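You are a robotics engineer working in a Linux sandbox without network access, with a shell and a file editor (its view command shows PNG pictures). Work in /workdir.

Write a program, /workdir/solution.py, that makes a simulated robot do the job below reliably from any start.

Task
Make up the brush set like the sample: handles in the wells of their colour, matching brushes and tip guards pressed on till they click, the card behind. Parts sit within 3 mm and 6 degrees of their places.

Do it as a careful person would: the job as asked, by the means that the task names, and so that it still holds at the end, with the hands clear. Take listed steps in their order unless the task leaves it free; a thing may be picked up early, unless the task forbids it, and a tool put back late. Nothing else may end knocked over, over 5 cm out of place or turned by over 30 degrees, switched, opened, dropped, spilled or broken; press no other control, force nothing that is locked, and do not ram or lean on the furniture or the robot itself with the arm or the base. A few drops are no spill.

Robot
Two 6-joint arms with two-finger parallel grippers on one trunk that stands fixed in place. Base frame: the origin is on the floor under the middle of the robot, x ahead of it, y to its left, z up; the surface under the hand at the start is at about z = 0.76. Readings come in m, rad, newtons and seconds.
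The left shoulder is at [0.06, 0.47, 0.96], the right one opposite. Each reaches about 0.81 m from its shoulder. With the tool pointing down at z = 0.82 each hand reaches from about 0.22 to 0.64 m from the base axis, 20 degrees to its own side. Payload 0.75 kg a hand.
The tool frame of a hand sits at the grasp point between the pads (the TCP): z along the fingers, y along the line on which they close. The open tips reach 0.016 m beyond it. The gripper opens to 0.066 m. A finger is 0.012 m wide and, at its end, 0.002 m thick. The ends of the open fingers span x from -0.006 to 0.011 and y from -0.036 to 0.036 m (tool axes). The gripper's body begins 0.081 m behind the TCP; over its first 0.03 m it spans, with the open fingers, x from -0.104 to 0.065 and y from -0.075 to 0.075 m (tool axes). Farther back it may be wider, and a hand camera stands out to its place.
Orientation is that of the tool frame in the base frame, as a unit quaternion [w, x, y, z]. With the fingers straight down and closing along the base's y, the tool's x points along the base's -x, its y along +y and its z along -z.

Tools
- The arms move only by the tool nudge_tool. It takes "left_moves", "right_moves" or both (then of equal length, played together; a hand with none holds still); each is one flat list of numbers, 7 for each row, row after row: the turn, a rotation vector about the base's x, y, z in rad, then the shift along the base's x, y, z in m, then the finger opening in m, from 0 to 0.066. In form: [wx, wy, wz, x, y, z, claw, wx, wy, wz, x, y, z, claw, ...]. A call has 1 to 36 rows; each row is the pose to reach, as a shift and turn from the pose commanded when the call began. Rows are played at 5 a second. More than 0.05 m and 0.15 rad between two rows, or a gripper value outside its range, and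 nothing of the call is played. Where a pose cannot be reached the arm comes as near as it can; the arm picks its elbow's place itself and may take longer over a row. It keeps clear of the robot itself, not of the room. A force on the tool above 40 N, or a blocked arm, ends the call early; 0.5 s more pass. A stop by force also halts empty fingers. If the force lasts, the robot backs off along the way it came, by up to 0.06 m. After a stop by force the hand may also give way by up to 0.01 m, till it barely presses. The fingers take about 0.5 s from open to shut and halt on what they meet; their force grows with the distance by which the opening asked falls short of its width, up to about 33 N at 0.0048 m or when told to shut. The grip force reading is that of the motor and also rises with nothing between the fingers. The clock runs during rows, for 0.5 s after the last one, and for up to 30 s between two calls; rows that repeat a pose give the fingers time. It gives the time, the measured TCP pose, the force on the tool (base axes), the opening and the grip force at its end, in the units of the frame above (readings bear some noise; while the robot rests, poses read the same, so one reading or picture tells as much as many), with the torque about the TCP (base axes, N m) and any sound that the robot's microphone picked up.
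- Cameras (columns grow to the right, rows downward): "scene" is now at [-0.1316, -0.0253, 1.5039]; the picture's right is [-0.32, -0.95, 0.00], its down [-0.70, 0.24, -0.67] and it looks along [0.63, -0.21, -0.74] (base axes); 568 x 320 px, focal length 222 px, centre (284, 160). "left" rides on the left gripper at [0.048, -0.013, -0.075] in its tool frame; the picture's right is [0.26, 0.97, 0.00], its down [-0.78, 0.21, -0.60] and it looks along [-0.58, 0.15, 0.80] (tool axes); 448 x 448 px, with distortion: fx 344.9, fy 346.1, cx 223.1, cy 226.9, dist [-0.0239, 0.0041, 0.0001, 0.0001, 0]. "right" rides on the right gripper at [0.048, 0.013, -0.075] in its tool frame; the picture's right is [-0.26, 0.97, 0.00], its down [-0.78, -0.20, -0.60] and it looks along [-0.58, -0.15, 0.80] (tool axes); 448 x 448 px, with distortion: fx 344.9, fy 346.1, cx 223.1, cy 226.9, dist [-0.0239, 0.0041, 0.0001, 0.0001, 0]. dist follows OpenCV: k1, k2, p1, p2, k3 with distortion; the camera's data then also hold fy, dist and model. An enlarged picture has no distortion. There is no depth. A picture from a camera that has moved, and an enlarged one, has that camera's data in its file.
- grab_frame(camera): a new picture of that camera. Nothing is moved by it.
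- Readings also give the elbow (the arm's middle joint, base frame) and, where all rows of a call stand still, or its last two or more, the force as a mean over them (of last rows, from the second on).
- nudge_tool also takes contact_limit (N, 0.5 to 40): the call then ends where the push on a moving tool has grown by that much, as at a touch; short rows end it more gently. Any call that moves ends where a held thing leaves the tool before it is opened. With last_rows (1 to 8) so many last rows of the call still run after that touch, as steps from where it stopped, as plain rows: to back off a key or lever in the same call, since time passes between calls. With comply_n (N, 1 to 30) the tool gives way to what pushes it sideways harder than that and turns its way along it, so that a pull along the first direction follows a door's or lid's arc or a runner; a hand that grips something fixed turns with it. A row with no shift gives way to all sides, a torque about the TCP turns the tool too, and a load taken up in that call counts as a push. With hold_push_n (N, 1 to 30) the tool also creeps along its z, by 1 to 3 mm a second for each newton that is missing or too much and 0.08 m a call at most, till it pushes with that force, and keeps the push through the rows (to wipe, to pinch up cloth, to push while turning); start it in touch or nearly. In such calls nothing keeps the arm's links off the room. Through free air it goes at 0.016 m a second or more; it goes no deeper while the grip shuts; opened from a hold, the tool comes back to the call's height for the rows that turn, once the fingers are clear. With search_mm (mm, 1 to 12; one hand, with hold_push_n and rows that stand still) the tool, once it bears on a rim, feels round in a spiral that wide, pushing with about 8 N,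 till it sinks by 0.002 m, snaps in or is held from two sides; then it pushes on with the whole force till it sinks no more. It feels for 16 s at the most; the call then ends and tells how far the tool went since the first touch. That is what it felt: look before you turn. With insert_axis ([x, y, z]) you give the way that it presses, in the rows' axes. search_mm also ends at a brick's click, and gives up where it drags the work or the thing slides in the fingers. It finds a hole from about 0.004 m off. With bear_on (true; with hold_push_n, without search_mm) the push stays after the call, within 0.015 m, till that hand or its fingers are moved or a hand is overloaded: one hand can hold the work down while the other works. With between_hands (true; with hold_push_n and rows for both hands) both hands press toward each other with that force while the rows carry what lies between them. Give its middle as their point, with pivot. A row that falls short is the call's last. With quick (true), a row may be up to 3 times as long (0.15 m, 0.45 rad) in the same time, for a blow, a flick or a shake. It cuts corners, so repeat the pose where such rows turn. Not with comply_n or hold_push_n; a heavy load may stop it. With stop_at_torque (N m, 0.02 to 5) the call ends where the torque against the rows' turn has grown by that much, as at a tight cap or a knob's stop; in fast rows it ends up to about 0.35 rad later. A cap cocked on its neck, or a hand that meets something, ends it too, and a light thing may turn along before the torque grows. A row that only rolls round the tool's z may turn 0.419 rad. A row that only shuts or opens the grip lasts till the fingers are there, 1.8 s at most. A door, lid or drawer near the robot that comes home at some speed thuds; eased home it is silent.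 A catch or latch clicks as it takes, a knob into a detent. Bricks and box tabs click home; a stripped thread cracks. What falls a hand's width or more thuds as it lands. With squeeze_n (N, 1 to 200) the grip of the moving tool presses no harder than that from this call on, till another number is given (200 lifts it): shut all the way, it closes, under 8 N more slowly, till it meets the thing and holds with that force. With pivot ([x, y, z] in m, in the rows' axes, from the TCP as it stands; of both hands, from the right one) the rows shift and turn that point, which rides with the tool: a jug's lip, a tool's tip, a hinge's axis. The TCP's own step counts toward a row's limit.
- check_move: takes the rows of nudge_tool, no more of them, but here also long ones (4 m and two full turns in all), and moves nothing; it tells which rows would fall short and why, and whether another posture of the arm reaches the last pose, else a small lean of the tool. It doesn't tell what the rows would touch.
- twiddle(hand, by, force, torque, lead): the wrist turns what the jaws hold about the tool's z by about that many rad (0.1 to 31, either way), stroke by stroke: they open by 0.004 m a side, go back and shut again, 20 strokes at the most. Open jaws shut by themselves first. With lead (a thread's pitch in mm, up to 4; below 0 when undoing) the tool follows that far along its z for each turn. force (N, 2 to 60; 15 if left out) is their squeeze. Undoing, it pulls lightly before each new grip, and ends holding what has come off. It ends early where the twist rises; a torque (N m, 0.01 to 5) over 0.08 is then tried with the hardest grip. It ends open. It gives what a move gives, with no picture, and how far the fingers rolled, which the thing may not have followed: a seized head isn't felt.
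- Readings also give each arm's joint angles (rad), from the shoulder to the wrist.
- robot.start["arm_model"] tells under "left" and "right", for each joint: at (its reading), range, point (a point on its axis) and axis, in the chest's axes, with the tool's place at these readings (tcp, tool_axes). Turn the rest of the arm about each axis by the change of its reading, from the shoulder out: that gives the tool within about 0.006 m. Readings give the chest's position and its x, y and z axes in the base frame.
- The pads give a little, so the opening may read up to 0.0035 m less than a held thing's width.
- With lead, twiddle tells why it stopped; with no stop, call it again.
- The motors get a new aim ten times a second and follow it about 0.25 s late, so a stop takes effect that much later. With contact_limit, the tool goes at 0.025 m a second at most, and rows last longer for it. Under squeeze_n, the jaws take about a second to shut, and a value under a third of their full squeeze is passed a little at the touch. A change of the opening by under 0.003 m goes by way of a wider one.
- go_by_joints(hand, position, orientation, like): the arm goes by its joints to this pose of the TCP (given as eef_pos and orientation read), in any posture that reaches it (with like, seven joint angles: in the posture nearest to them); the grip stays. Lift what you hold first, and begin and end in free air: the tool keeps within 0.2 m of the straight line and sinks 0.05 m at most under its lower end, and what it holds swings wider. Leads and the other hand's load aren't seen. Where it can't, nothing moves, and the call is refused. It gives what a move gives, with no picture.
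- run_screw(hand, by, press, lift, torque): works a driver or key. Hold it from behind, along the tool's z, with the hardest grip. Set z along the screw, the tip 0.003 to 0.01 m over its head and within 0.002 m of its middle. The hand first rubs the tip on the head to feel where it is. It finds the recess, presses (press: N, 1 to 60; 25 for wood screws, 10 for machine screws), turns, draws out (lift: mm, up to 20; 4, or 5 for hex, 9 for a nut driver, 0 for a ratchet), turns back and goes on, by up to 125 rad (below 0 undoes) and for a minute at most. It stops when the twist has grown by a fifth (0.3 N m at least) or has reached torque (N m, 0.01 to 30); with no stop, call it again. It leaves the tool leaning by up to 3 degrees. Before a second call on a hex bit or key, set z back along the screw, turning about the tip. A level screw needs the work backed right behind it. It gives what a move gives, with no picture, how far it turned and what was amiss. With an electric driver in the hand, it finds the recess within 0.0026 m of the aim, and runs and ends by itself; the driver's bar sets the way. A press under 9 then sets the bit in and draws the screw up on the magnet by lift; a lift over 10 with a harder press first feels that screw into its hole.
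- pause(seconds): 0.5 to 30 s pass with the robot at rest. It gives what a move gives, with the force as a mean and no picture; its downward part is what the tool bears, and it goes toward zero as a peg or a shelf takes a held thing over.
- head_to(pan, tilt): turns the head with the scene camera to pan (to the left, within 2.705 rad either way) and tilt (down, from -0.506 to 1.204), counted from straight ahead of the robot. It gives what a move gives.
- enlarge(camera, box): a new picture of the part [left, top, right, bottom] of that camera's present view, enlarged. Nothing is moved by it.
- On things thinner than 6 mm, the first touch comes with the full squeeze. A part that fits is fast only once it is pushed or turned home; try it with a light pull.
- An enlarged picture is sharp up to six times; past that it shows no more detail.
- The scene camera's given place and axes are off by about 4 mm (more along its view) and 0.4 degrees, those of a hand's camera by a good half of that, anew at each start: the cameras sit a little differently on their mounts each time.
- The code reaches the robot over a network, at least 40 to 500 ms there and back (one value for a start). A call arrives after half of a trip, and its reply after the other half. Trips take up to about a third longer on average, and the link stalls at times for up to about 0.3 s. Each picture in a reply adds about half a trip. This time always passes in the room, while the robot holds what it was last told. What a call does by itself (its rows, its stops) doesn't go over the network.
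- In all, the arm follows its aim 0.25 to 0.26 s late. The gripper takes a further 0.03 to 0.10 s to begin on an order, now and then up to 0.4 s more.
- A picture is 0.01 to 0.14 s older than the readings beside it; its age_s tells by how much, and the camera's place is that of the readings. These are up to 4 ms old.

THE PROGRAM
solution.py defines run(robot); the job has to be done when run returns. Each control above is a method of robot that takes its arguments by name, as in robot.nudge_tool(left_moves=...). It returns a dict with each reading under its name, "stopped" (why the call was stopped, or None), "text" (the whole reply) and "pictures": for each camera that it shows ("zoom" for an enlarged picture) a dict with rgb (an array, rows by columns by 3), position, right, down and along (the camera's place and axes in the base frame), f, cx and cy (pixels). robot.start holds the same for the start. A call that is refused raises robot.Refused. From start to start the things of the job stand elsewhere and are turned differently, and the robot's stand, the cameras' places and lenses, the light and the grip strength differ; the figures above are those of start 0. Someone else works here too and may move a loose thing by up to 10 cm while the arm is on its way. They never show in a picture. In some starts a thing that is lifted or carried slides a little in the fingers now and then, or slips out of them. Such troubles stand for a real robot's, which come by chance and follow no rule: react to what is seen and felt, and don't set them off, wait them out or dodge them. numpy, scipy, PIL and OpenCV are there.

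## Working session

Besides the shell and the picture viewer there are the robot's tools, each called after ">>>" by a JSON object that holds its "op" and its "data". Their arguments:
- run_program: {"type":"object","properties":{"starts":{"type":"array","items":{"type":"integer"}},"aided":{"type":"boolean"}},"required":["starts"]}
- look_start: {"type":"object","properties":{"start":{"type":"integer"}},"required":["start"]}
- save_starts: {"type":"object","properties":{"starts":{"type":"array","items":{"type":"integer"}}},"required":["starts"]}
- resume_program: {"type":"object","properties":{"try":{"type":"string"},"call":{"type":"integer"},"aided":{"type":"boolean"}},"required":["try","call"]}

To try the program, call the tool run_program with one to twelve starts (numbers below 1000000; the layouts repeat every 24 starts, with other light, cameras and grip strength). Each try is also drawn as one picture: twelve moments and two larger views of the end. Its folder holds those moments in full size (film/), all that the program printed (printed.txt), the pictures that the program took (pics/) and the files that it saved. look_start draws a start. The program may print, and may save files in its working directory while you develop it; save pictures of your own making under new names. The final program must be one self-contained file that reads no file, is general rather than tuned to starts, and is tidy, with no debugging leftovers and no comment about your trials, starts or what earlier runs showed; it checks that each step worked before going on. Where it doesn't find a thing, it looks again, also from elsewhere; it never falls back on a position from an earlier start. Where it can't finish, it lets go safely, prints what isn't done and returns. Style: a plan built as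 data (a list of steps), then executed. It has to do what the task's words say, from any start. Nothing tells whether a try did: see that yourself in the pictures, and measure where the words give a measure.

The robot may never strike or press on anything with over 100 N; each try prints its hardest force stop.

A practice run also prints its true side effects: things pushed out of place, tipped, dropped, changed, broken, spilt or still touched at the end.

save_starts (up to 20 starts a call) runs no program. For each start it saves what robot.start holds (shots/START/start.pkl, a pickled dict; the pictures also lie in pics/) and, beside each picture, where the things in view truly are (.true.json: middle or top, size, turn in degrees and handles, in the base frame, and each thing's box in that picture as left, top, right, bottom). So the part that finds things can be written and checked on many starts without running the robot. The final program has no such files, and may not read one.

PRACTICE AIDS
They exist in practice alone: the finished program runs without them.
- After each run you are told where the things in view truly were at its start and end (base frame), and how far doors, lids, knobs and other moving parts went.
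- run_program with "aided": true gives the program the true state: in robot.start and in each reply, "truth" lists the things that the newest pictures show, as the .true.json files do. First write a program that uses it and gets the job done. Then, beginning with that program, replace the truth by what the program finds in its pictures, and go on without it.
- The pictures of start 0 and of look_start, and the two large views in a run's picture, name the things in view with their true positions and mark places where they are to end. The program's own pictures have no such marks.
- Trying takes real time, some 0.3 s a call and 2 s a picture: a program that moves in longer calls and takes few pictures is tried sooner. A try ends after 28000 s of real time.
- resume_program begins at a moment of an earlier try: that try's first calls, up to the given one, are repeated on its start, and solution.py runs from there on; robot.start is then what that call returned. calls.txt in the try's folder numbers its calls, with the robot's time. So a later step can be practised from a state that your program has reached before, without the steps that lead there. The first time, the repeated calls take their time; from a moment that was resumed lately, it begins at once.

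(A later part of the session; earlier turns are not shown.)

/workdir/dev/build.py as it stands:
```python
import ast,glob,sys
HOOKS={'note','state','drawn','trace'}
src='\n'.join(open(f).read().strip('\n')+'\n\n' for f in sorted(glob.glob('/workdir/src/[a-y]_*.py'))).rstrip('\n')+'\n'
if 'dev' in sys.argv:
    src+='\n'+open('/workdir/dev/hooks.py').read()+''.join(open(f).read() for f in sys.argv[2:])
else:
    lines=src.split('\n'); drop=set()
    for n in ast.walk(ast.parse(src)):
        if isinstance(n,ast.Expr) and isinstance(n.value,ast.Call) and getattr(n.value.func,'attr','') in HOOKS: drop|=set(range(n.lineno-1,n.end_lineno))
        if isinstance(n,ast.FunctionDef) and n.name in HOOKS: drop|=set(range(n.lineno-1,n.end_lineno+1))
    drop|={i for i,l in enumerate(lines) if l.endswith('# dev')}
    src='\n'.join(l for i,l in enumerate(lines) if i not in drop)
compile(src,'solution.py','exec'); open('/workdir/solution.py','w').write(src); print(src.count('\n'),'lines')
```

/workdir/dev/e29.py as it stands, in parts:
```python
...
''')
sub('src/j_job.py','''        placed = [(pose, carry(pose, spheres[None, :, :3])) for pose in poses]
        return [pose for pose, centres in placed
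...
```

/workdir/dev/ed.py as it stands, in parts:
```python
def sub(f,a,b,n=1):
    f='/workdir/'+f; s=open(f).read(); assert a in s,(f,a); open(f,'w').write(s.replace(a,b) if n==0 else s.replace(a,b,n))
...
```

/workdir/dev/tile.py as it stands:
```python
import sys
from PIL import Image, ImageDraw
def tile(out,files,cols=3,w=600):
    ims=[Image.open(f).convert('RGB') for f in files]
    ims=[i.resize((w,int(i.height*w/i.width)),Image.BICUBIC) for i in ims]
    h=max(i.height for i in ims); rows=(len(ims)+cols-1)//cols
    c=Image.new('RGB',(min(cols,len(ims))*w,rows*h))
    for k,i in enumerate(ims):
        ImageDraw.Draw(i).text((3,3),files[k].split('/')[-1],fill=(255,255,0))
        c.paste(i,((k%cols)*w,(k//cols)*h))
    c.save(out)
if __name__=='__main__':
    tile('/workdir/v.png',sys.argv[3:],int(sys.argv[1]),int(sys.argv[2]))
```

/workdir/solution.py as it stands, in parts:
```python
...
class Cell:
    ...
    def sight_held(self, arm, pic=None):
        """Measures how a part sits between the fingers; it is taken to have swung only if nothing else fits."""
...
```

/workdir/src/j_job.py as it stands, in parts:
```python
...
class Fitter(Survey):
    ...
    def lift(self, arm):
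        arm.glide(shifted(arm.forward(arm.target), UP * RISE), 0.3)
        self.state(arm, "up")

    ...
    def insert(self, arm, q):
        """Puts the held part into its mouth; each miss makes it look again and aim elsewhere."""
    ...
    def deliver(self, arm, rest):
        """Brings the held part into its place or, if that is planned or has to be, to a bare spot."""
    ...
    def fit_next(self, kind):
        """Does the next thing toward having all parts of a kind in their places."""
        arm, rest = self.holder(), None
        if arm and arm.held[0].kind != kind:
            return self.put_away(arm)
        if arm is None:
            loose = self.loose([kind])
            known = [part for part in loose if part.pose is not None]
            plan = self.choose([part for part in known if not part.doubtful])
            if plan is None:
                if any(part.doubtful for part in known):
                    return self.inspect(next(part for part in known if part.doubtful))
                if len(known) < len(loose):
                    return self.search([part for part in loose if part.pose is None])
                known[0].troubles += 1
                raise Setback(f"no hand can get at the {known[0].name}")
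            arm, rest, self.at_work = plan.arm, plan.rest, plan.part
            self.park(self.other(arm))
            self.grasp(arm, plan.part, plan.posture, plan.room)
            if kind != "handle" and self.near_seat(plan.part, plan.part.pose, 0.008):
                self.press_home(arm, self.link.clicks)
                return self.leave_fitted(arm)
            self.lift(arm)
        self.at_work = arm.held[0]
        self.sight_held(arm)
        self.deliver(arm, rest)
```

View /workdir/v.png

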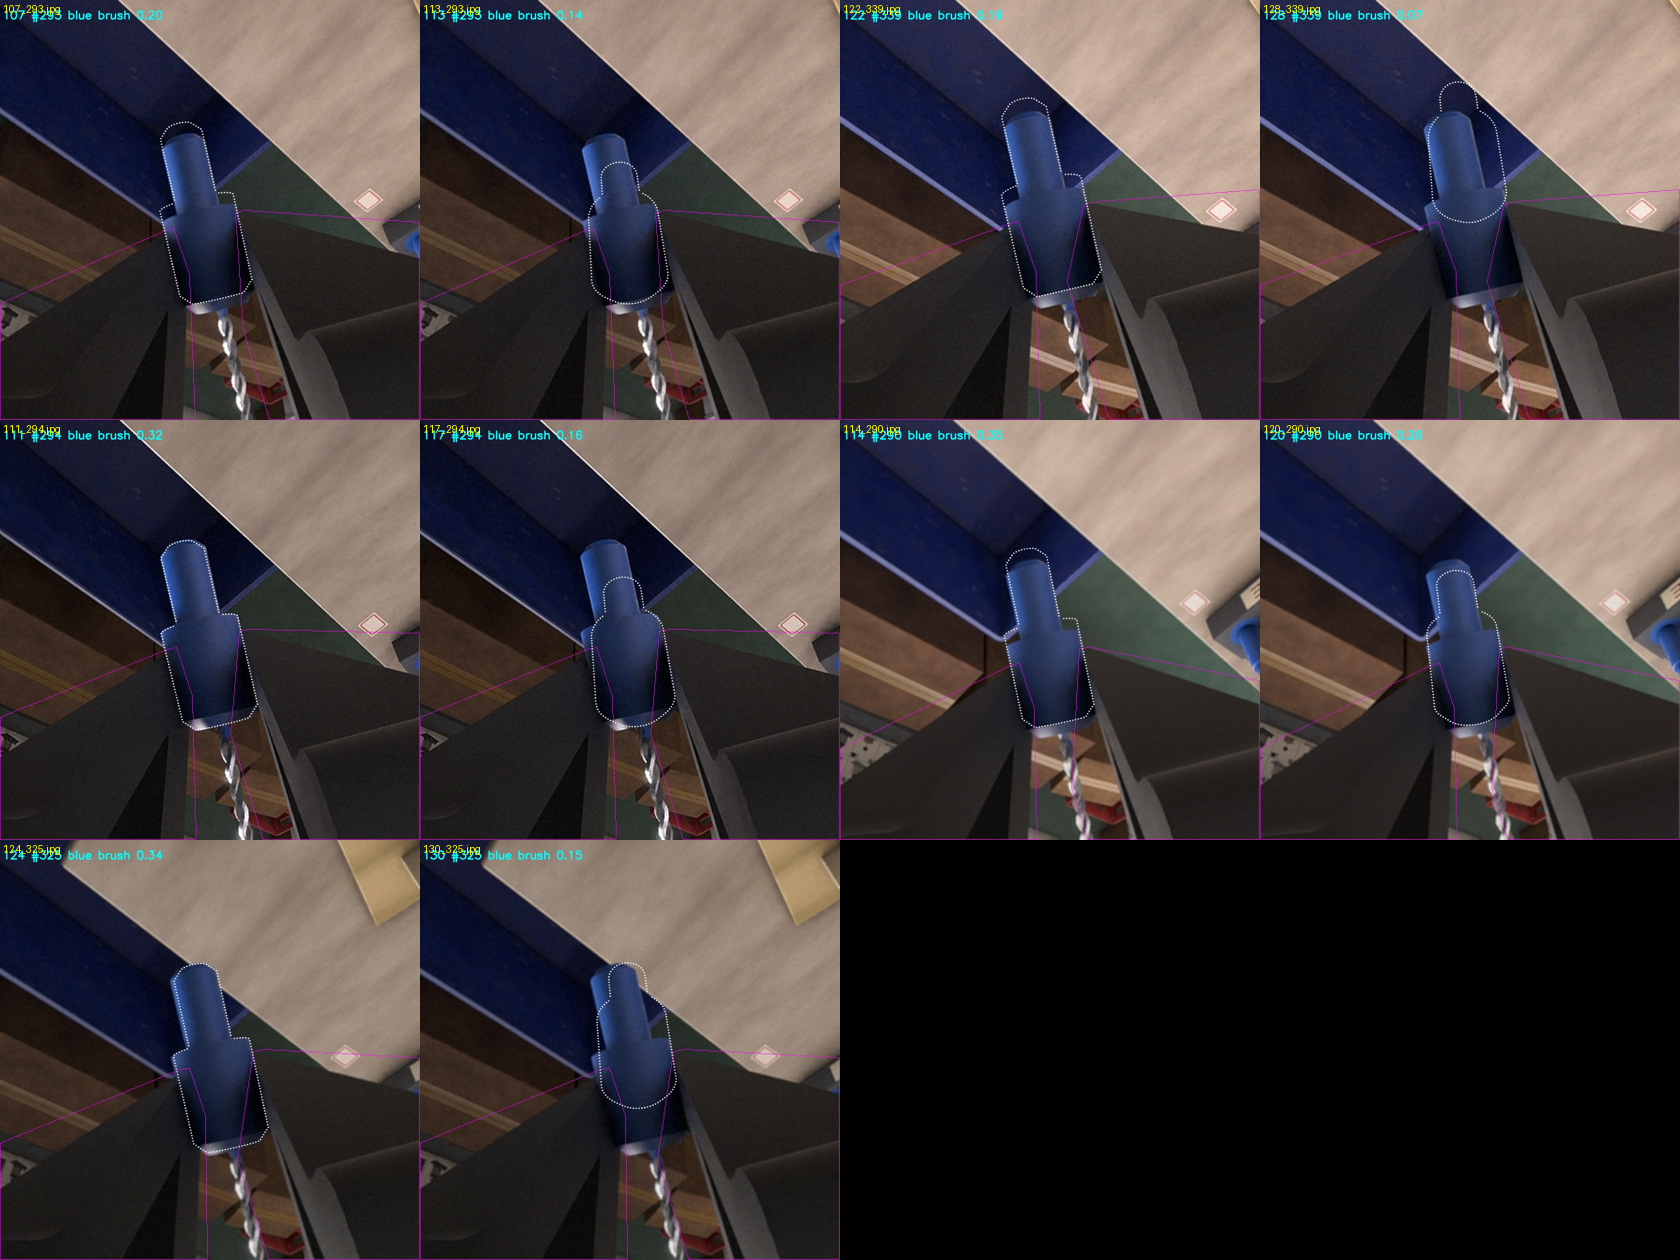

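```bash
cd /workdir; tail -22 runs/029_start161/log.txt | cut -c1-220; python3 dev/tile.py 2 800 $(ls runs/029_start161/fits/*.jpg | tail -1) $(ls runs/029_start161/film/* | tail -3); ls runs/029_start161/film/
```

```text
1161.2 #585 settle right 2 [1.1,0.7,1.0] [1.9,0.1,-5.2,0.4,1.4,1.5] [2.2,0.2,0.5,6.3,1.9,-1.8] [1.0,-1.0,1.0,1.0,1.0,1.0]
1163.2 #586 settle right 3 [0.7,-0.1,-0.6] [1.9,5.1,-7.2,-1.6,-0.6,1.5] [1.4,0.3,1.4,5.5,1.5,-2.8] [1.0,-1.0,1.0,1.0,1.0,1.0]
1165.1 #587 settle right 4 [-0.5,-0.1,0.0] [-1.1,0.1,0.8,0.4,-2.6,-3.5] [1.1,-0.4,2.8,5.9,1.6,-3.5] [1.0,-1.0,1.0,1.0,1.0,1.0]
1166.6 #588   back e [1.1,-1.2,8.1] w2.0 F [-6.8,2.7,13.9] 
1168.5 #589 settle right 0 [1.2,-0.2,0.0] [1.4,2.2,-7.7,-0.1,-2.4,0.8] [1.1,-0.4,2.8,5.9,1.6,-3.5] [1.0,-1.0,1.0,1.0,1.0,1.0]
1170.5 #590 settle right 1 [-0.6,0.4,-0.2] [1.4,2.2,-2.7,-4.1,0.6,-2.2] [0.3,-0.8,5.6,6.2,2.6,-3.4] [1.0,-1.0,1.0,1.0,1.0,1.0]
1172.4 #591 settle right 2 [-0.6,0.4,-0.5] [-0.6,1.2,2.3,1.9,-2.4,-2.2] [0.1,-0.9,5.8,7.2,2.0,-2.6] [1.0,-1.0,1.0,1.0,1.0,1.0]
1174.3 #592 settle right 3 [-0.2,-0.7,-0.8] [-1.6,2.2,-2.7,-2.1,-2.4,-2.2] [0.1,-0.9,4.6,6.9,2.4,-2.0] [1.0,-1.0,1.0,1.0,1.0,1.0]
1176.3 #593 settle right 4 [-1.4,1.2,0.9] [1.4,-2.8,4.3,-0.1,0.6,-2.2] [0.6,-1.8,5.2,7.3,2.1,-1.7] [1.0,-1.0,1.0,1.0,1.0,1.0]
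1177.8 #594   back e [1.2,-1.1,8.1] w2.0 F [-6.8,2.4,15.7] 
1179.7 #595 settle right 0 [0.3,0.7,-0.6] [0.2,3.0,0.0,3.6,-3.7,-2.7] [0.4,-0.9,3.5,7.3,1.2,-1.4] [1.0,-1.0,1.0,1.0,1.0,1.0]
1181.7 #596 settle right 1 [-1.4,0.1,-0.7] [-1.8,1.0,3.0,-1.4,-1.7,-4.7] [-0.4,-1.7,2.7,5.6,2.3,-0.1] [1.0,-1.0,1.0,1.0,1.0,1.0]
1183.6 #597 settle right 2 [-0.2,-0.3,0.2] [0.2,1.0,-2.0,-0.4,0.3,4.3] [-0.0,-1.6,1.3,6.2,2.5,1.6] [1.0,-1.0,1.0,1.0,1.0,1.0]
1185.1 #598   back e [1.7,-1.7,8.0] w2.0 F [-6.8,2.3,14.6] 
1187.0 #599 settle right 0 [-0.1,-0.4,1.4] [0.1,-1.7,-0.8,0.7,1.7,1.9] [-0.0,-1.6,1.3,6.2,2.5,1.6] [1.0,-1.0,1.0,1.0,1.0,1.0]
1188.6 #600   back e [1.9,-1.4,8.3] w2.0 F [-7.5,3.4,13.5] 
1190.5 #601 settle right 0 [-0.4,0.1,-0.8] [1.5,1.9,-1.7,-2.1,-2.8,4.1] [-0.0,-1.6,1.3,6.2,2.5,1.6] [1.0,-1.0,1.0,1.0,1.0,1.0]
1192.0 #602   back e [1.1,-1.2,8.3] w2.0 F [-6.8,2.7,14.2] 
1194.0 #603 settle right 0 [-1.1,0.2,0.4] [-1.1,-1.7,2.0,-2.6,0.8,0.0] [-0.0,-1.6,1.3,6.2,2.5,1.6] [1.0,-1.0,1.0,1.0,1.0,1.0]
1195.9 #604 settle right 1 [0.3,0.4,-0.2] [0.9,-1.7,2.0,0.4,-8.2,-5.0] [0.6,-0.6,-1.2,6.2,1.3,1.7] [1.0,-1.0,1.0,1.0,1.0,1.0]
1197.4 #605   back e [2.7,-1.2,8.0] w2.0 F [-7.4,3.0,15.0] 
1209.6 #610 TROUBLE not done: stand the card in the slot behind them @ None
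00_0s.png
01_32s.png
02_82s.png
03_125s.png
04_190s.png
05_273s.png
06_425s.png
07_593s.png
08_770s.png
09_905s.png
10_1068s.png
11_1210s.png
```

View /workdir/v.png

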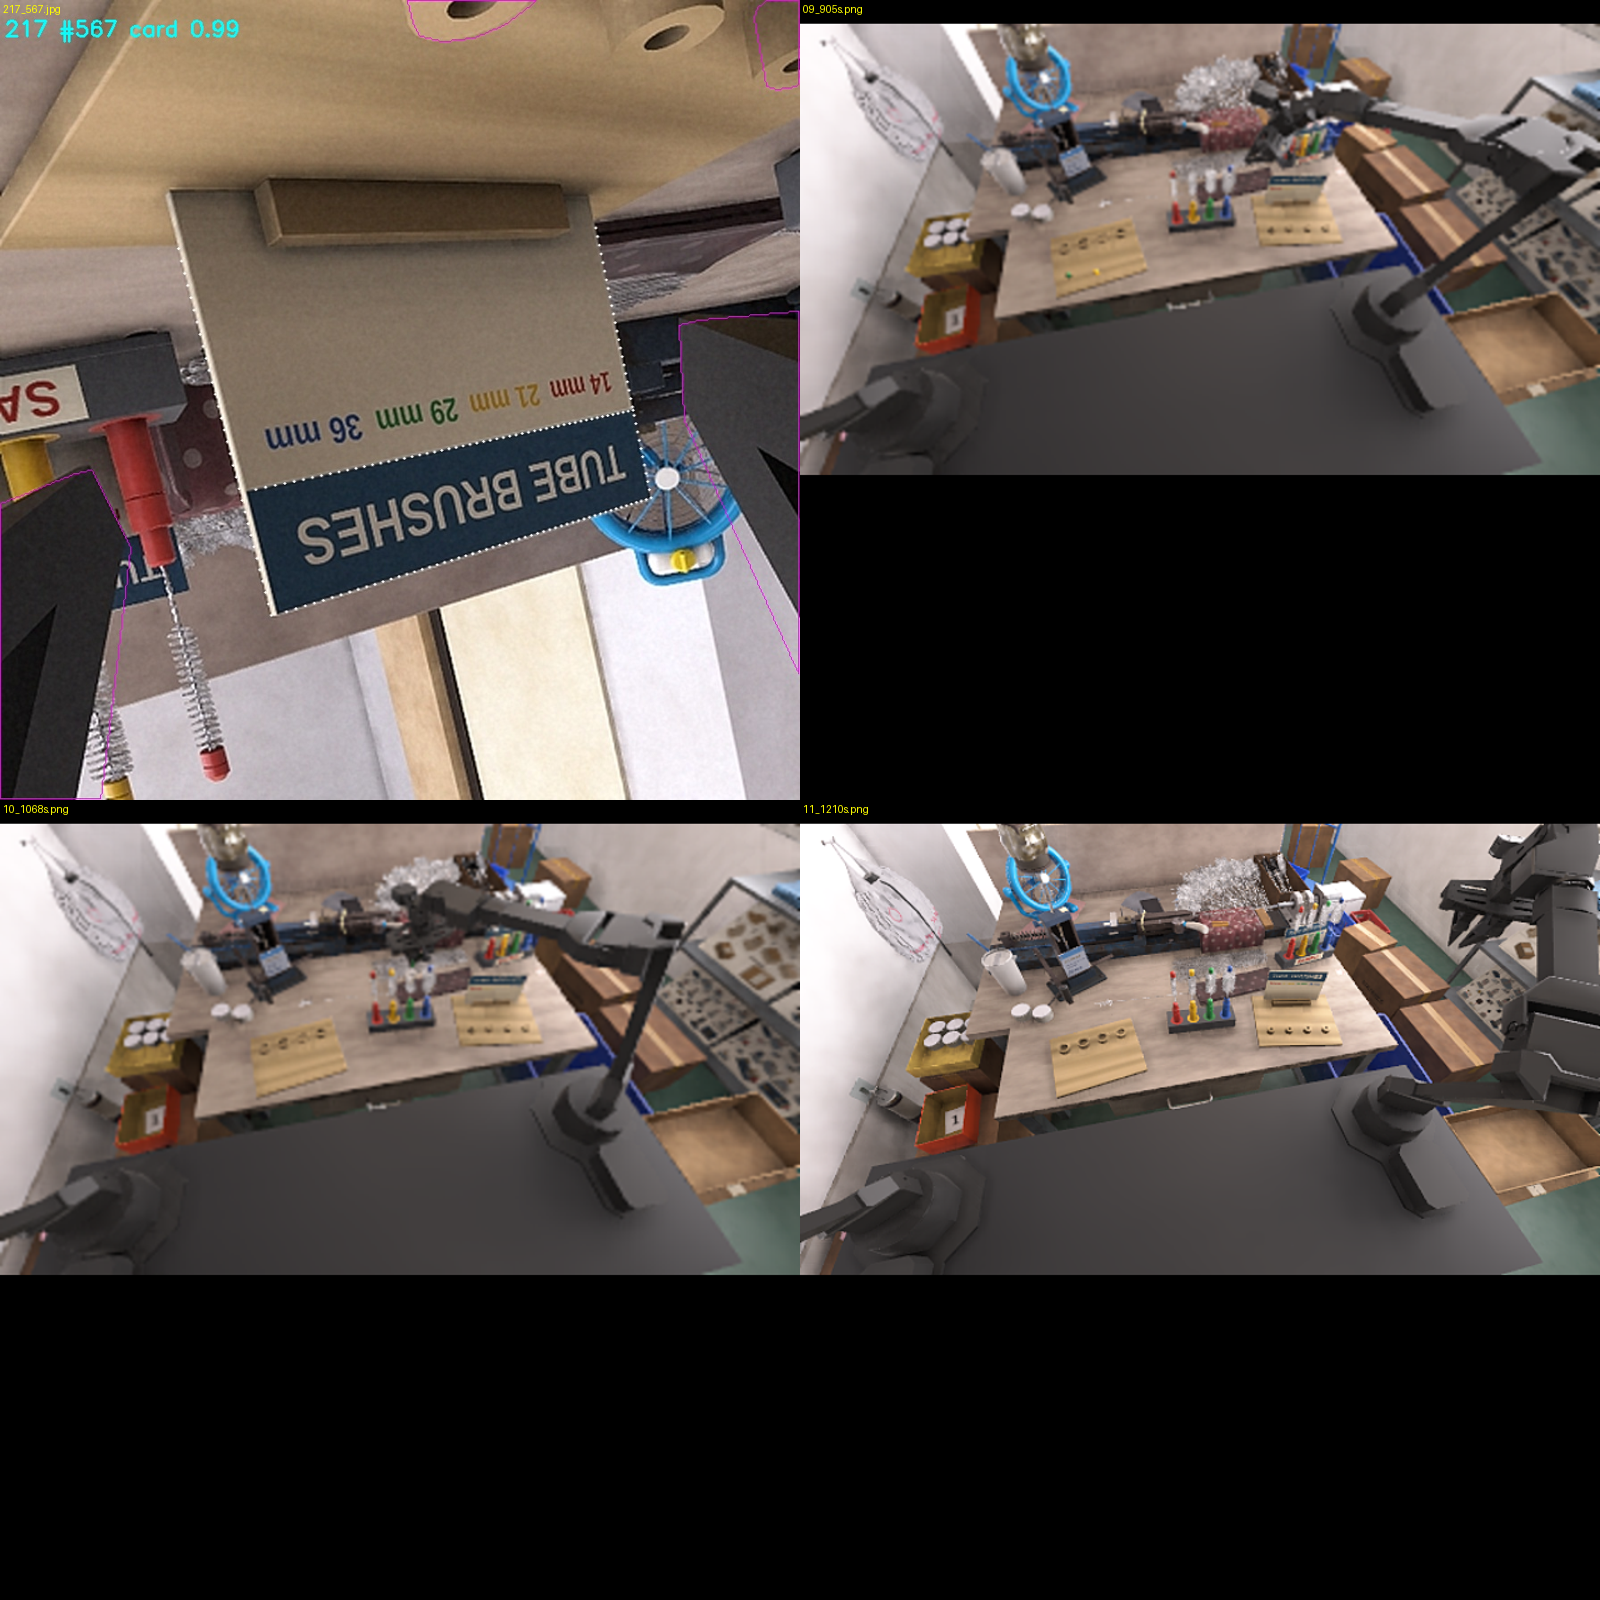

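```bash
cd /workdir; python3 - <<'E'
import sys; sys.path.insert(0,'/workdir/dev')
from ed import *
sub('src/j_job.py',"""            self.lift(arm)
        self.at_work = arm.held[0]
        self.sight_held(arm)
        self.deliver(arm, rest)""","""            self.lift(arm)
            self.sight_held(arm)
        self.at_work = arm.held[0]
        self.deliver(arm, rest)""",1)
E
cat >> dev/moves.py <<'E'
PLAN=[st._replace(act=getattr(Job,st.act.__name__)) for st in PLAN]
E
python3 dev/build.py dev dev/moves.py; cat dev/ed.py; tail -5 solution.py
```

```text
2596 lines
def sub(f,a,b,n=1):
    f='/workdir/'+f; s=open(f).read(); assert a in s,(f,a); open(f,'w').write(s.replace(a,b) if n==0 else s.replace(a,b,n))
def between(f,a,b,new):
    f='/workdir/'+f; s=open(f).read(); i=s.index(a); j=s.index(b,i+1) if b else len(s); open(f,'w').write(s[:i]+new+s[j:])
        return LoggingJob.fit_card(s)
    def lift(s,arm):
        LoggingJob.lift(s,arm); key=(arm.held[0].kind,arm.held[0].colour)
        if key in s.to_shove: s.to_shove.remove(key); s.shove()
PLAN=[st._replace(act=getattr(Job,st.act.__name__)) for st in PLAN]
```

>>> {"op": "run_program", "data": {"starts": [160,161,162,163,164,165,166,167]}}

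```text
start 160: the program ran to its end; ended at 1002 s after 510 calls; force stops 0; side effects: none; picture: runs/030_start160/film.png
truly, at the start (base frame, m): empty brush stand middle [0.43, -0.137, 0.778], turned -119.0 degrees; red handle middle [0.472, 0.133, 0.809], turned -86.0 degrees; yellow handle middle [0.465, 0.241, 0.809], turned -86.0 degrees; green handle middle [0.476, 0.079, 0.809], turned -86.0 degrees; blue handle middle [0.469, 0.187, 0.809], turned -86.0 degrees; header card middle [0.476, -0.415, 0.826], turned -95.0 degrees; thin nylon brush middle [0.369, -0.378, 0.837], turned -95.0 degrees; red tip guard middle [0.381, 0.073, 0.777], turned -86.0 degrees; slim nylon brush middle [0.359, -0.485, 0.837], turned -95.0 degrees; yellow tip guard middle [0.374, 0.181, 0.777], turned -86.0 degrees; medium nylon brush middle [0.374, -0.324, 0.837], turned -95.0 degrees; green tip guard middle [0.37, 0.235, 0.777], turned -86.0 degrees; thick nylon brush middle [0.364, -0.431, 0.837], turned -95.0 degrees; blue tip guard middle [0.393, 0.137, 0.777], turned 140.0 degrees; brush board middle [0.417, -0.409, 0.772], turned -95.0 degrees; handle board middle [0.425, 0.157, 0.77], turned -86.0 degrees
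truly, at the end (base frame, m): empty brush stand middle [0.43, -0.137, 0.778], turned -119.0 degrees; red handle middle [0.456, -0.069, 0.808], turned -54.0 degrees; yellow handle middle [0.432, -0.111, 0.808], turned -44.0 degrees; green handle middle [0.408, -0.153, 0.808], turned -134.0 degrees; blue handle middle [0.386, -0.195, 0.808], turned -134.0 degrees; header card middle [0.449, -0.148, 0.825], turned -119.0 degrees; thin nylon brush middle [0.456, -0.069, 0.901], turned -90.0 degrees; red tip guard middle [0.456, -0.069, 0.968], turned -105.0 degrees; slim nylon brush middle [0.432, -0.111, 0.901], turned -95.0 degrees; yellow tip guard middle [0.432, -0.111, 0.968], turned -64.0 degrees; medium nylon brush middle [0.408, -0.153, 0.901], turned -89.0 degrees; green tip guard middle [0.408, -0.153, 0.968], turned -95.0 degrees; thick nylon brush middle [0.386, -0.195, 0.901], turned -4.0 degrees; blue tip guard middle [0.386, -0.195, 0.968], turned 101.0 degrees; brush board middle [0.417, -0.408, 0.772], turned -96.0 degrees
truly, parts that move: bench drawer slides from 0 (shut) to 250 (open) mm: 0 at the start, 0 to 0 on the way, 0 at the end; black feeder lever turns from 0 (shut) to 8 (open) degrees: -0 at the start, -0 to -0 on the way, -0 at the end; blue rod lock knob turns from 0 (shut) to 120 (open) degrees: -0 at the start, -0 to -0 on the way, -0 at the end; picker slide slides from 0 (shut) to 22 (open) mm: -0 at the start, -0 to -0 on the way, -0 at the end; white clamp lever turns from 0 (shut) to 60 (open) degrees: 0 at the start, 0 to 0 on the way, 0 at the end; taped feeder weight slides from 50 (shut) to 158 (open) mm: 49.4 at the start, 49.4 to 49.4 on the way, 49.4 at the end
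the stand is not where it was
the green handle is not where it was
the red handle is not where it was
the card is not where it should be

start 161: the program ran to its end; ended at 1096 s after 553 calls; force stops 0; side effects: none; picture: runs/030_start161/film.png
truly, at the start (base frame, m): empty brush stand middle [0.479, -0.146, 0.778], turned -93.0 degrees; red handle middle [0.468, 0.144, 0.809], turned -81.0 degrees; yellow handle middle [0.452, 0.251, 0.809], turned -81.0 degrees; green handle middle [0.467, 0.118, 0.809], turned -55.0 degrees; blue handle middle [0.46, 0.197, 0.809], turned -81.0 degrees; header card middle [0.491, -0.438, 0.826], turned -99.0 degrees; thin nylon brush middle [0.387, -0.394, 0.837], turned -99.0 degrees; red tip guard middle [0.382, 0.077, 0.777], turned -81.0 degrees; slim nylon brush middle [0.37, -0.501, 0.837], turned -99.0 degrees; yellow tip guard middle [0.352, 0.164, 0.777], turned -59.0 degrees; medium nylon brush middle [0.395, -0.341, 0.837], turned -99.0 degrees; green tip guard middle [0.358, 0.237, 0.777], turned -81.0 degrees; thick nylon brush middle [0.397, -0.53, 0.787], turned 167.0 degrees; blue tip guard middle [0.374, 0.13, 0.777], turned -81.0 degrees; brush board middle [0.432, -0.428, 0.772], turned -99.0 degrees; handle board middle [0.42, 0.164, 0.77], turned -81.0 degrees
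truly, at the end (base frame, m): empty brush stand middle [0.479, -0.146, 0.778], turned -93.0 degrees; red handle middle [0.472, -0.073, 0.808], turned -65.0 degrees; yellow handle middle [0.47, -0.121, 0.808], turned -34.0 degrees; green handle middle [0.466, -0.169, 0.808], turned -78.0 degrees; blue handle middle [0.464, -0.218, 0.808], turned -115.0 degrees; header card middle [0.5, -0.148, 0.825], turned -93.0 degrees; thin nylon brush middle [0.472, -0.073, 0.901], turned -102.0 degrees; red tip guard middle [0.472, -0.073, 0.968], turned -86.0 degrees; slim nylon brush middle [0.47, -0.121, 0.901], turned -141.0 degrees; yellow tip guard middle [0.47, -0.121, 0.968], turned -42.0 degrees; medium nylon brush middle [0.466, -0.169, 0.901], turned -87.0 degrees; green tip guard middle [0.466, -0.169, 0.968], turned -99.0 degrees; thick nylon brush middle [0.464, -0.218, 0.902], turned -90.0 degrees; blue tip guard middle [0.464, -0.218, 0.969], turned -96.0 degrees; brush board middle [0.433, -0.429, 0.772], turned -99.0 degrees
truly, parts that move: bench drawer slides from 0 (shut) to 250 (open) mm: 0 at the start, 0 to 0 on the way, 0 at the end; black feeder lever turns from 0 (shut) to 8 (open) degrees: -0 at the start, -0 to -0 on the way, -0 at the end; blue rod lock knob turns from 0 (shut) to 120 (open) degrees: -0 at the start, -0 to -0 on the way, -0 at the end; picker slide slides from 0 (shut) to 22 (open) mm: -0 at the start, -0 to -0 on the way, -0 at the end; taped feeder weight slides from 50 (shut) to 158 (open) mm: 49.4 at the start, 49.4 to 49.4 on the way, 49.4 at the end; white clamp lever turns from 0 (shut) to 60 (open) degrees: 0 at the start, 0 to 0 on the way, 0 at the end; green start button slides from 0 (shut) to 3 (open) mm: -0 at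 the start, -0 to -0 on the way, -0 at the end
the red handle is not where it was
the stand is not where it was
the red handle is not where it was
the yellow brush is not where it was
the blue handle is not where it was
the blue guard is not where it was

start 162: the program ran to its end; ended at 944 s after 488 calls; force stops 0; side effects: none; picture: runs/030_start162/film.png
truly, at the start (base frame, m): empty brush stand middle [0.415, -0.109, 0.778], turned -86.0 degrees; red handle middle [0.42, 0.114, 0.809], turned -86.0 degrees; yellow handle middle [0.412, 0.221, 0.809], turned -86.0 degrees; green handle middle [0.424, 0.06, 0.809], turned -86.0 degrees; blue handle middle [0.416, 0.167, 0.809], turned -86.0 degrees; header card middle [0.445, -0.378, 0.826], turned -89.0 degrees; thin nylon brush middle [0.334, -0.353, 0.837], turned -89.0 degrees; red tip guard middle [0.343, 0.04, 0.777], turned -99.0 degrees; slim nylon brush middle [0.336, -0.461, 0.837], turned -89.0 degrees; yellow tip guard middle [0.338, 0.158, 0.777], turned 90.0 degrees; medium nylon brush middle [0.333, -0.299, 0.837], turned -89.0 degrees; green tip guard middle [0.317, 0.214, 0.777], turned -86.0 degrees; thick nylon brush middle [0.335, -0.407, 0.837], turned -89.0 degrees; blue tip guard middle [0.325, 0.106, 0.777], turned -86.0 degrees; handle board middle [0.373, 0.137, 0.77], turned -86.0 degrees; half-bald tube brush middle [0.56, 0.015, 0.768], turned -90.0 degrees
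truly, at the end (base frame, m): empty brush stand middle [0.415, -0.109, 0.778], turned -86.0 degrees; red handle middle [0.398, -0.037, 0.808], turned -80.0 degrees; yellow handle middle [0.401, -0.085, 0.808], turned -101.0 degrees; green handle middle [0.405, -0.133, 0.808], turned -54.0 degrees; blue handle middle [0.409, -0.181, 0.808], turned -142.0 degrees; header card middle [0.437, -0.107, 0.826], turned -86.0 degrees; thin nylon brush middle [0.398, -0.037, 0.901], turned -34.0 degrees; red tip guard middle [0.398, -0.037, 0.968], turned -65.0 degrees; slim nylon brush middle [0.401, -0.085, 0.901], turned -147.0 degrees; yellow tip guard middle [0.401, -0.085, 0.968], turned 123.0 degrees; medium nylon brush middle [0.405, -0.133, 0.901], turned -24.0 degrees; green tip guard middle [0.405, -0.133, 0.968], turned -87.0 degrees; thick nylon brush middle [0.409, -0.181, 0.901], turned -14.0 degrees; blue tip guard middle [0.409, -0.181, 0.968], turned -83.0 degrees
truly, parts that move: bench drawer slides from 0 (shut) to 250 (open) mm: 0 at the start, 0 to 0 on the way, 0 at the end; black feeder lever turns from 0 (shut) to 8 (open) degrees: -0 at the start, -0 to -0 on the way, -0 at the end; blue rod lock knob turns from 0 (shut) to 120 (open) degrees: -0 at the start, -0 to -0 on the way, -0 at the end; picker slide slides from 0 (shut) to 22 (open) mm: -0 at the start, -0 to -0 on the way, -0 at the end; hook spindle turns from 0 (shut) to 360 (open) degrees: 0 at the start, 0 to 0 on the way, 0 at the end; white clamp lever turns from 0 (shut) to 60 (open) degrees: 0 at the start, 0 to 0 on the way, 0 at the end; taped feeder weight slides from 50 (shut) to 158 (open) mm: 49.4 at the start, 49.4 to 49.4 on the way, 49.4 at the end; clamp jaw slides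 from 0 (shut) to 8 (open) mm: 0 at the start, 0 to 0 on the way, 0 at the end
the green handle is not where it was
the stand is not where it was
the blue guard is not where it was
the red handle is not where it was
the blue handle is not where it was

start 163: the program ran to its end; ended at 994 s after 476 calls; force stops 0; side effects: none; picture: runs/030_start163/film.png
truly, at the start (base frame, m): empty brush stand middle [0.385, -0.098, 0.778], turned -15.0 degrees; red handle middle [0.401, 0.128, 0.809], turned -89.0 degrees; yellow handle middle [0.399, 0.236, 0.809], turned -89.0 degrees; green handle middle [0.403, 0.074, 0.809], turned -89.0 degrees; blue handle middle [0.4, 0.182, 0.809], turned -89.0 degrees; header card middle [0.429, -0.377, 0.826], turned -85.0 degrees; thin nylon brush middle [0.317, -0.36, 0.837], turned -85.0 degrees; red tip guard middle [0.325, 0.064, 0.777], turned 125.0 degrees; slim nylon brush middle [0.327, -0.467, 0.837], turned -85.0 degrees; yellow tip guard middle [0.305, 0.18, 0.777], turned -89.0 degrees; medium nylon brush middle [0.313, -0.306, 0.837], turned -85.0 degrees; thick nylon brush middle [0.322, -0.414, 0.837], turned -85.0 degrees; blue tip guard middle [0.306, 0.126, 0.777], turned -89.0 degrees; handle board middle [0.356, 0.154, 0.77], turned -89.0 degrees; half-bald tube brush middle [0.56, 0.065, 0.768], turned -90.0 degrees; bench drawer middle [0.358, -0.02, 0.669], slid to 0.0 (shut 0.0, open 0.25)
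truly, at the end (base frame, m): empty brush stand middle [0.385, -0.098, 0.778], turned -15.0 degrees; red handle middle [0.312, -0.09, 0.808], turned -54.0 degrees; yellow handle middle [0.359, -0.102, 0.808], turned -40.0 degrees; green handle middle [0.405, -0.115, 0.808], turned -134.0 degrees; blue handle middle [0.452, -0.126, 0.808], turned 175.0 degrees; header card middle [0.39, -0.077, 0.825], turned -15.0 degrees; thin nylon brush middle [0.312, -0.09, 0.901], turned -132.0 degrees; red tip guard middle [0.312, -0.09, 0.968], turned 119.0 degrees; slim nylon brush middle [0.359, -0.102, 0.901], turned -76.0 degrees; yellow tip guard middle [0.359, -0.102, 0.968], turned -104.0 degrees; medium nylon brush middle [0.405, -0.115, 0.901], turned 60.0 degrees; green tip guard middle [0.405, -0.115, 0.968], turned -101.0 degrees; thick nylon brush middle [0.452, -0.126, 0.901], turned -73.0 degrees; blue tip guard middle [0.452, -0.126, 0.968], turned -164.0 degrees; brush board middle [0.368, -0.383, 0.772], turned -85.0 degrees
truly, parts that move: bench drawer slides from 0 (shut) to 250 (open) mm: 0 at the start, 0 to 0 on the way, 0 at the end; black feeder lever turns from 0 (shut) to 8 (open) degrees: -0 at the start, -0 to -0 on the way, -0 at the end; green start button slides from 0 (shut) to 3 (open) mm: -0 at the start, -0 to -0 on the way, -0 at the end; blue rod lock knob turns from 0 (shut) to 120 (open) degrees: -0 at the start, -0 to -0 on the way, -0 at the end; taped feeder weight slides from 50 (shut) to 158 (open) mm: 49.4 at the start, 49.4 to 49.4 on the way, 49.4 at the end; white clamp lever turns from 0 (shut) to 60 (open) degrees: 0 at the start, 0 to 0 on the way, 0 at the end; clamp jaw slides from 0 (shut) to 8 (open) mm: 0 at the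 start, 0 to 0 on the way, 0 at the end
the stand is not where it was
the stand is not where it was
the yellow handle is not where it was
no hand can get at the red brush
the blue handle is not where it was
the stand is not where it was

start 164: the program ran to its end; ended at 916 s after 480 calls; force stops 0; side effects: none; picture: runs/030_start164/film.png
truly, at the start (base frame, m): empty brush stand middle [0.394, -0.132, 0.778], turned -108.0 degrees; red handle middle [0.463, 0.123, 0.809], turned -92.0 degrees; yellow handle middle [0.467, 0.231, 0.809], turned -92.0 degrees; green handle middle [0.461, 0.069, 0.809], turned -92.0 degrees; blue handle middle [0.465, 0.177, 0.809], turned -92.0 degrees; header card middle [0.469, -0.421, 0.826], turned -88.0 degrees; thin nylon brush middle [0.358, -0.397, 0.837], turned -88.0 degrees; red tip guard middle [0.366, 0.073, 0.777], turned -92.0 degrees; slim nylon brush middle [0.361, -0.505, 0.837], turned -88.0 degrees; yellow tip guard middle [0.382, 0.17, 0.777], turned -141.0 degrees; medium nylon brush middle [0.357, -0.343, 0.837], turned -88.0 degrees; green tip guard middle [0.382, 0.234, 0.777], turned -62.0 degrees; thick nylon brush middle [0.36, -0.451, 0.837], turned -88.0 degrees; blue tip guard middle [0.368, 0.127, 0.777], turned -92.0 degrees; handle board middle [0.419, 0.152, 0.77], turned -92.0 degrees; brush board middle [0.409, -0.422, 0.772], turned -88.0 degrees
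truly, at the end (base frame, m): empty brush stand middle [0.394, -0.132, 0.778], turned -108.0 degrees; red handle middle [0.405, -0.061, 0.808], turned -61.0 degrees; yellow handle middle [0.391, -0.106, 0.808], turned -121.0 degrees; green handle middle [0.376, -0.151, 0.808], turned -142.0 degrees; blue handle middle [0.361, -0.197, 0.808], turned -121.0 degrees; header card middle [0.413, -0.139, 0.825], turned -108.0 degrees; thin nylon brush middle [0.405, -0.061, 0.901], turned -56.0 degrees; red tip guard middle [0.405, -0.061, 0.968], turned -101.0 degrees; slim nylon brush middle [0.391, -0.106, 0.901], turned -77.0 degrees; yellow tip guard middle [0.391, -0.106, 0.968], turned -129.0 degrees; medium nylon brush middle [0.376, -0.151, 0.901], turned -68.0 degrees; green tip guard middle [0.376, -0.151, 0.968], turned -70.0 degrees; thick nylon brush middle [0.361, -0.197, 0.901], turned 3.0 degrees; blue tip guard middle [0.361, -0.197, 0.968], turned -110.0 degrees; brush board middle [0.405, -0.423, 0.772], turned -88.0 degrees
truly, parts that move: bench drawer slides from 0 (shut) to 250 (open) mm: 0 at the start, 0 to 0 on the way, 0 at the end; black feeder lever turns from 0 (shut) to 8 (open) degrees: -0 at the start, -0 to -0 on the way, -0 at the end
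the stand is not where it was
the stand is not where it was
the red handle is not where it was
the right arm could not follow

start 165: the program ran to its end; ended at 1081 s after 495 calls; force stops 0; side effects: none; picture: runs/030_start165/film.png
truly, at the start (base frame, m): empty brush stand middle [0.406, -0.187, 0.778], turned -99.0 degrees; red handle middle [0.41, 0.046, 0.809], turned -100.0 degrees; yellow handle middle [0.43, 0.152, 0.809], turned -100.0 degrees; green handle middle [0.401, -0.007, 0.809], turned -100.0 degrees; blue handle middle [0.42, 0.099, 0.809], turned -100.0 degrees; header card middle [0.441, -0.48, 0.826], turned -103.0 degrees; thin nylon brush middle [0.34, -0.428, 0.837], turned -103.0 degrees; red tip guard middle [0.326, 0.027, 0.777], turned -168.0 degrees; slim nylon brush middle [0.316, -0.533, 0.837], turned -103.0 degrees; yellow tip guard middle [0.327, 0.116, 0.777], turned -100.0 degrees; medium nylon brush middle [0.353, -0.376, 0.837], turned -103.0 degrees; green tip guard middle [0.336, 0.17, 0.777], turned -100.0 degrees; thick nylon brush middle [0.328, -0.481, 0.837], turned -103.0 degrees; blue tip guard middle [0.317, 0.063, 0.777], turned -100.0 degrees; handle board middle [0.371, 0.081, 0.77], turned -100.0 degrees; brush board middle [0.383, -0.466, 0.772], turned -103.0 degrees
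truly, at the end (base frame, m): empty brush stand middle [0.406, -0.187, 0.778], turned -99.0 degrees; red handle middle [0.407, -0.114, 0.808], turned -99.0 degrees; yellow handle middle [0.399, -0.162, 0.808], turned -99.0 degrees; green handle middle [0.391, -0.209, 0.808], turned -118.0 degrees; blue handle middle [0.384, -0.256, 0.808], turned -49.0 degrees; header card middle [0.425, -0.191, 0.826], turned -99.0 degrees; thin nylon brush middle [0.407, -0.114, 0.901], turned -72.0 degrees; red tip guard middle [0.407, -0.114, 0.968], turned 174.0 degrees; slim nylon brush middle [0.399, -0.162, 0.901], turned 177.0 degrees; yellow tip guard middle [0.399, -0.162, 0.968], turned -89.0 degrees; medium nylon brush middle [0.391, -0.209, 0.901], turned -70.0 degrees; green tip guard middle [0.391, -0.209, 0.968], turned -89.0 degrees; thick nylon brush middle [0.384, -0.256, 0.901], turned 19.0 degrees; blue tip guard middle [0.384, -0.256, 0.968], turned -109.0 degrees; brush board middle [0.383, -0.466, 0.772], turned -104.0 degrees
truly, parts that move: bench drawer slides from 0 (shut) to 250 (open) mm: 0 at the start, 0 to 0 on the way, 0 at the end; black feeder lever turns from 0 (shut) to 8 (open) degrees: -0 at the start, -0 to -0 on the way, -0 at the end; blue rod lock knob turns from 0 (shut) to 120 (open) degrees: -0 at the start, -0 to -0 on the way, -0 at the end
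the green handle is not where it was
the blue brush is not where it was
the blue brush did not stay in its place
the yellow guard is not where it was
the green handle is not where it was

start 166: the program ran to its end; ended at 954 s after 488 calls; force stops 0; side effects: none; picture: runs/030_start166/film.png
truly, at the start (base frame, m): empty brush stand middle [0.365, -0.063, 0.778], turned 138.0 degrees; red handle middle [0.459, 0.148, 0.809], turned -94.0 degrees; yellow handle middle [0.467, 0.255, 0.809], turned -94.0 degrees; green handle middle [0.455, 0.094, 0.809], turned -94.0 degrees; blue handle middle [0.463, 0.201, 0.809], turned -94.0 degrees; header card middle [0.442, -0.366, 0.826], turned -89.0 degrees; thin nylon brush middle [0.331, -0.341, 0.837], turned -89.0 degrees; red tip guard middle [0.36, 0.101, 0.777], turned -94.0 degrees; slim nylon brush middle [0.334, -0.449, 0.837], turned -89.0 degrees; yellow tip guard middle [0.368, 0.208, 0.777], turned -94.0 degrees; medium nylon brush middle [0.33, -0.287, 0.837], turned -89.0 degrees; green tip guard middle [0.38, 0.247, 0.777], turned 175.0 degrees; thick nylon brush middle [0.333, -0.395, 0.837], turned -89.0 degrees; blue tip guard middle [0.364, 0.155, 0.777], turned -94.0 degrees; handle board middle [0.416, 0.178, 0.77], turned -94.0 degrees; brush board middle [0.382, -0.367, 0.772], turned -89.0 degrees
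truly, at the end (base frame, m): empty brush stand middle [0.365, -0.063, 0.778], turned 138.0 degrees; red handle middle [0.426, -0.104, 0.808], turned -56.0 degrees; yellow handle middle [0.39, -0.071, 0.808], turned -97.0 degrees; green handle middle [0.354, -0.039, 0.808], turned -95.0 degrees; blue handle middle [0.319, -0.007, 0.808], turned -78.0 degrees; header card middle [0.351, -0.079, 0.825], turned 138.0 degrees; thin nylon brush middle [0.426, -0.104, 0.901], turned 80.0 degrees; red tip guard middle [0.426, -0.104, 0.968], turned -16.0 degrees; slim nylon brush middle [0.39, -0.071, 0.901], turned -111.0 degrees; yellow tip guard middle [0.39, -0.071, 0.968], turned -56.0 degrees; medium nylon brush middle [0.354, -0.039, 0.901], turned -42.0 degrees; green tip guard middle [0.354, -0.039, 0.968], turned -138.0 degrees; thick nylon brush middle [0.319, -0.007, 0.901], turned -21.0 degrees; blue tip guard middle [0.319, -0.007, 0.968], turned -77.0 degrees; brush board middle [0.378, -0.369, 0.772], turned -88.0 degrees
truly, parts that move: bench drawer slides from 0 (shut) to 250 (open) mm: 0 at the start, 0 to 0 on the way, 0 at the end; black feeder lever turns from 0 (shut) to 8 (open) degrees: -0 at the start, -0 to -0 on the way, -0 at the end; green start button slides from 0 (shut) to 3 (open) mm: -0 at the start, -0 to -0 on the way, -0 at the end; hook spindle turns from 0 (shut) to 360 (open) degrees: 0 at the start, 0 to 0 on the way, 0 at the end; white clamp lever turns from 0 (shut) to 60 (open) degrees: 0 at the start, 0 to 0 on the way, 0 at the end
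the green handle is not where it was
the stand is not where it was
the stand is not where it was
the yellow handle is not where it was
the red guard is not where it was

start 167: the program ran to its end; ended at 1283 s after 644 calls; force stops 0; side effects: none; picture: runs/030_start167/film.png
truly, at the start (base frame, m): empty brush stand middle [0.433, -0.135, 0.778], turned 21.0 degrees; red handle middle [0.47, 0.104, 0.809], turned -86.0 degrees; yellow handle middle [0.462, 0.212, 0.809], turned -86.0 degrees; green handle middle [0.475, 0.05, 0.809], turned -86.0 degrees; blue handle middle [0.466, 0.158, 0.809], turned -86.0 degrees; header card middle [0.502, -0.4, 0.826], turned -90.0 degrees; thin nylon brush middle [0.391, -0.374, 0.837], turned -90.0 degrees; red tip guard middle [0.38, 0.043, 0.777], turned -86.0 degrees; slim nylon brush middle [0.392, -0.482, 0.837], turned -90.0 degrees; yellow tip guard middle [0.372, 0.151, 0.777], turned -86.0 degrees; medium nylon brush middle [0.391, -0.32, 0.837], turned -90.0 degrees; green tip guard middle [0.367, 0.205, 0.777], turned -86.0 degrees; thick nylon brush middle [0.392, -0.428, 0.837], turned -90.0 degrees; blue tip guard middle [0.39, 0.114, 0.777], turned 132.0 degrees; handle board middle [0.423, 0.128, 0.77], turned -86.0 degrees; brush board middle [0.442, -0.401, 0.772], turned -90.0 degrees
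truly, at the end (base frame, m): empty brush stand middle [0.433, -0.135, 0.778], turned 21.0 degrees; red handle middle [0.37, -0.17, 0.808], turned -134.0 degrees; yellow handle middle [0.415, -0.153, 0.808], turned -45.0 degrees; green handle middle [0.46, -0.136, 0.808], turned -115.0 degrees; blue handle middle [0.504, -0.119, 0.808], turned -55.0 degrees; header card middle [0.425, -0.115, 0.825], turned 21.0 degrees; thin nylon brush middle [0.37, -0.17, 0.901], turned -79.0 degrees; red tip guard middle [0.37, -0.17, 0.968], turned -105.0 degrees; slim nylon brush middle [0.415, -0.153, 0.901], turned -128.0 degrees; yellow tip guard middle [0.415, -0.153, 0.968], turned -125.0 degrees; medium nylon brush middle [0.46, -0.136, 0.901], turned -41.0 degrees; green tip guard middle [0.46, -0.136, 0.968], turned -95.0 degrees; thick nylon brush middle [0.504, -0.119, 0.901], turned -28.0 degrees; blue tip guard middle [0.504, -0.119, 0.968], turned 103.0 degrees
truly, parts that move: bench drawer slides from 0 (shut) to 250 (open) mm: 0 at the start, 0 to 0 on the way, 0 at the end; black feeder lever turns from 0 (shut) to 8 (open) degrees: -0 at the start, -0 to -0 on the way, -0 at the end; blue rod lock knob turns from 0 (shut) to 120 (open) degrees: -0 at the start, -0 to -0 on the way, -0 at the end; picker slide slides from 0 (shut) to 22 (open) mm: -0 at the start, -0 to -0 on the way, -0 at the end
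the green handle is not where it was
the blue handle is not where it was
the red guard is not where it was
the yellow handle is not where it was
the stand is not where it was
the card is not where it should be
the card is not where it should be
the card is not where it should be
the card is not where it should be
```

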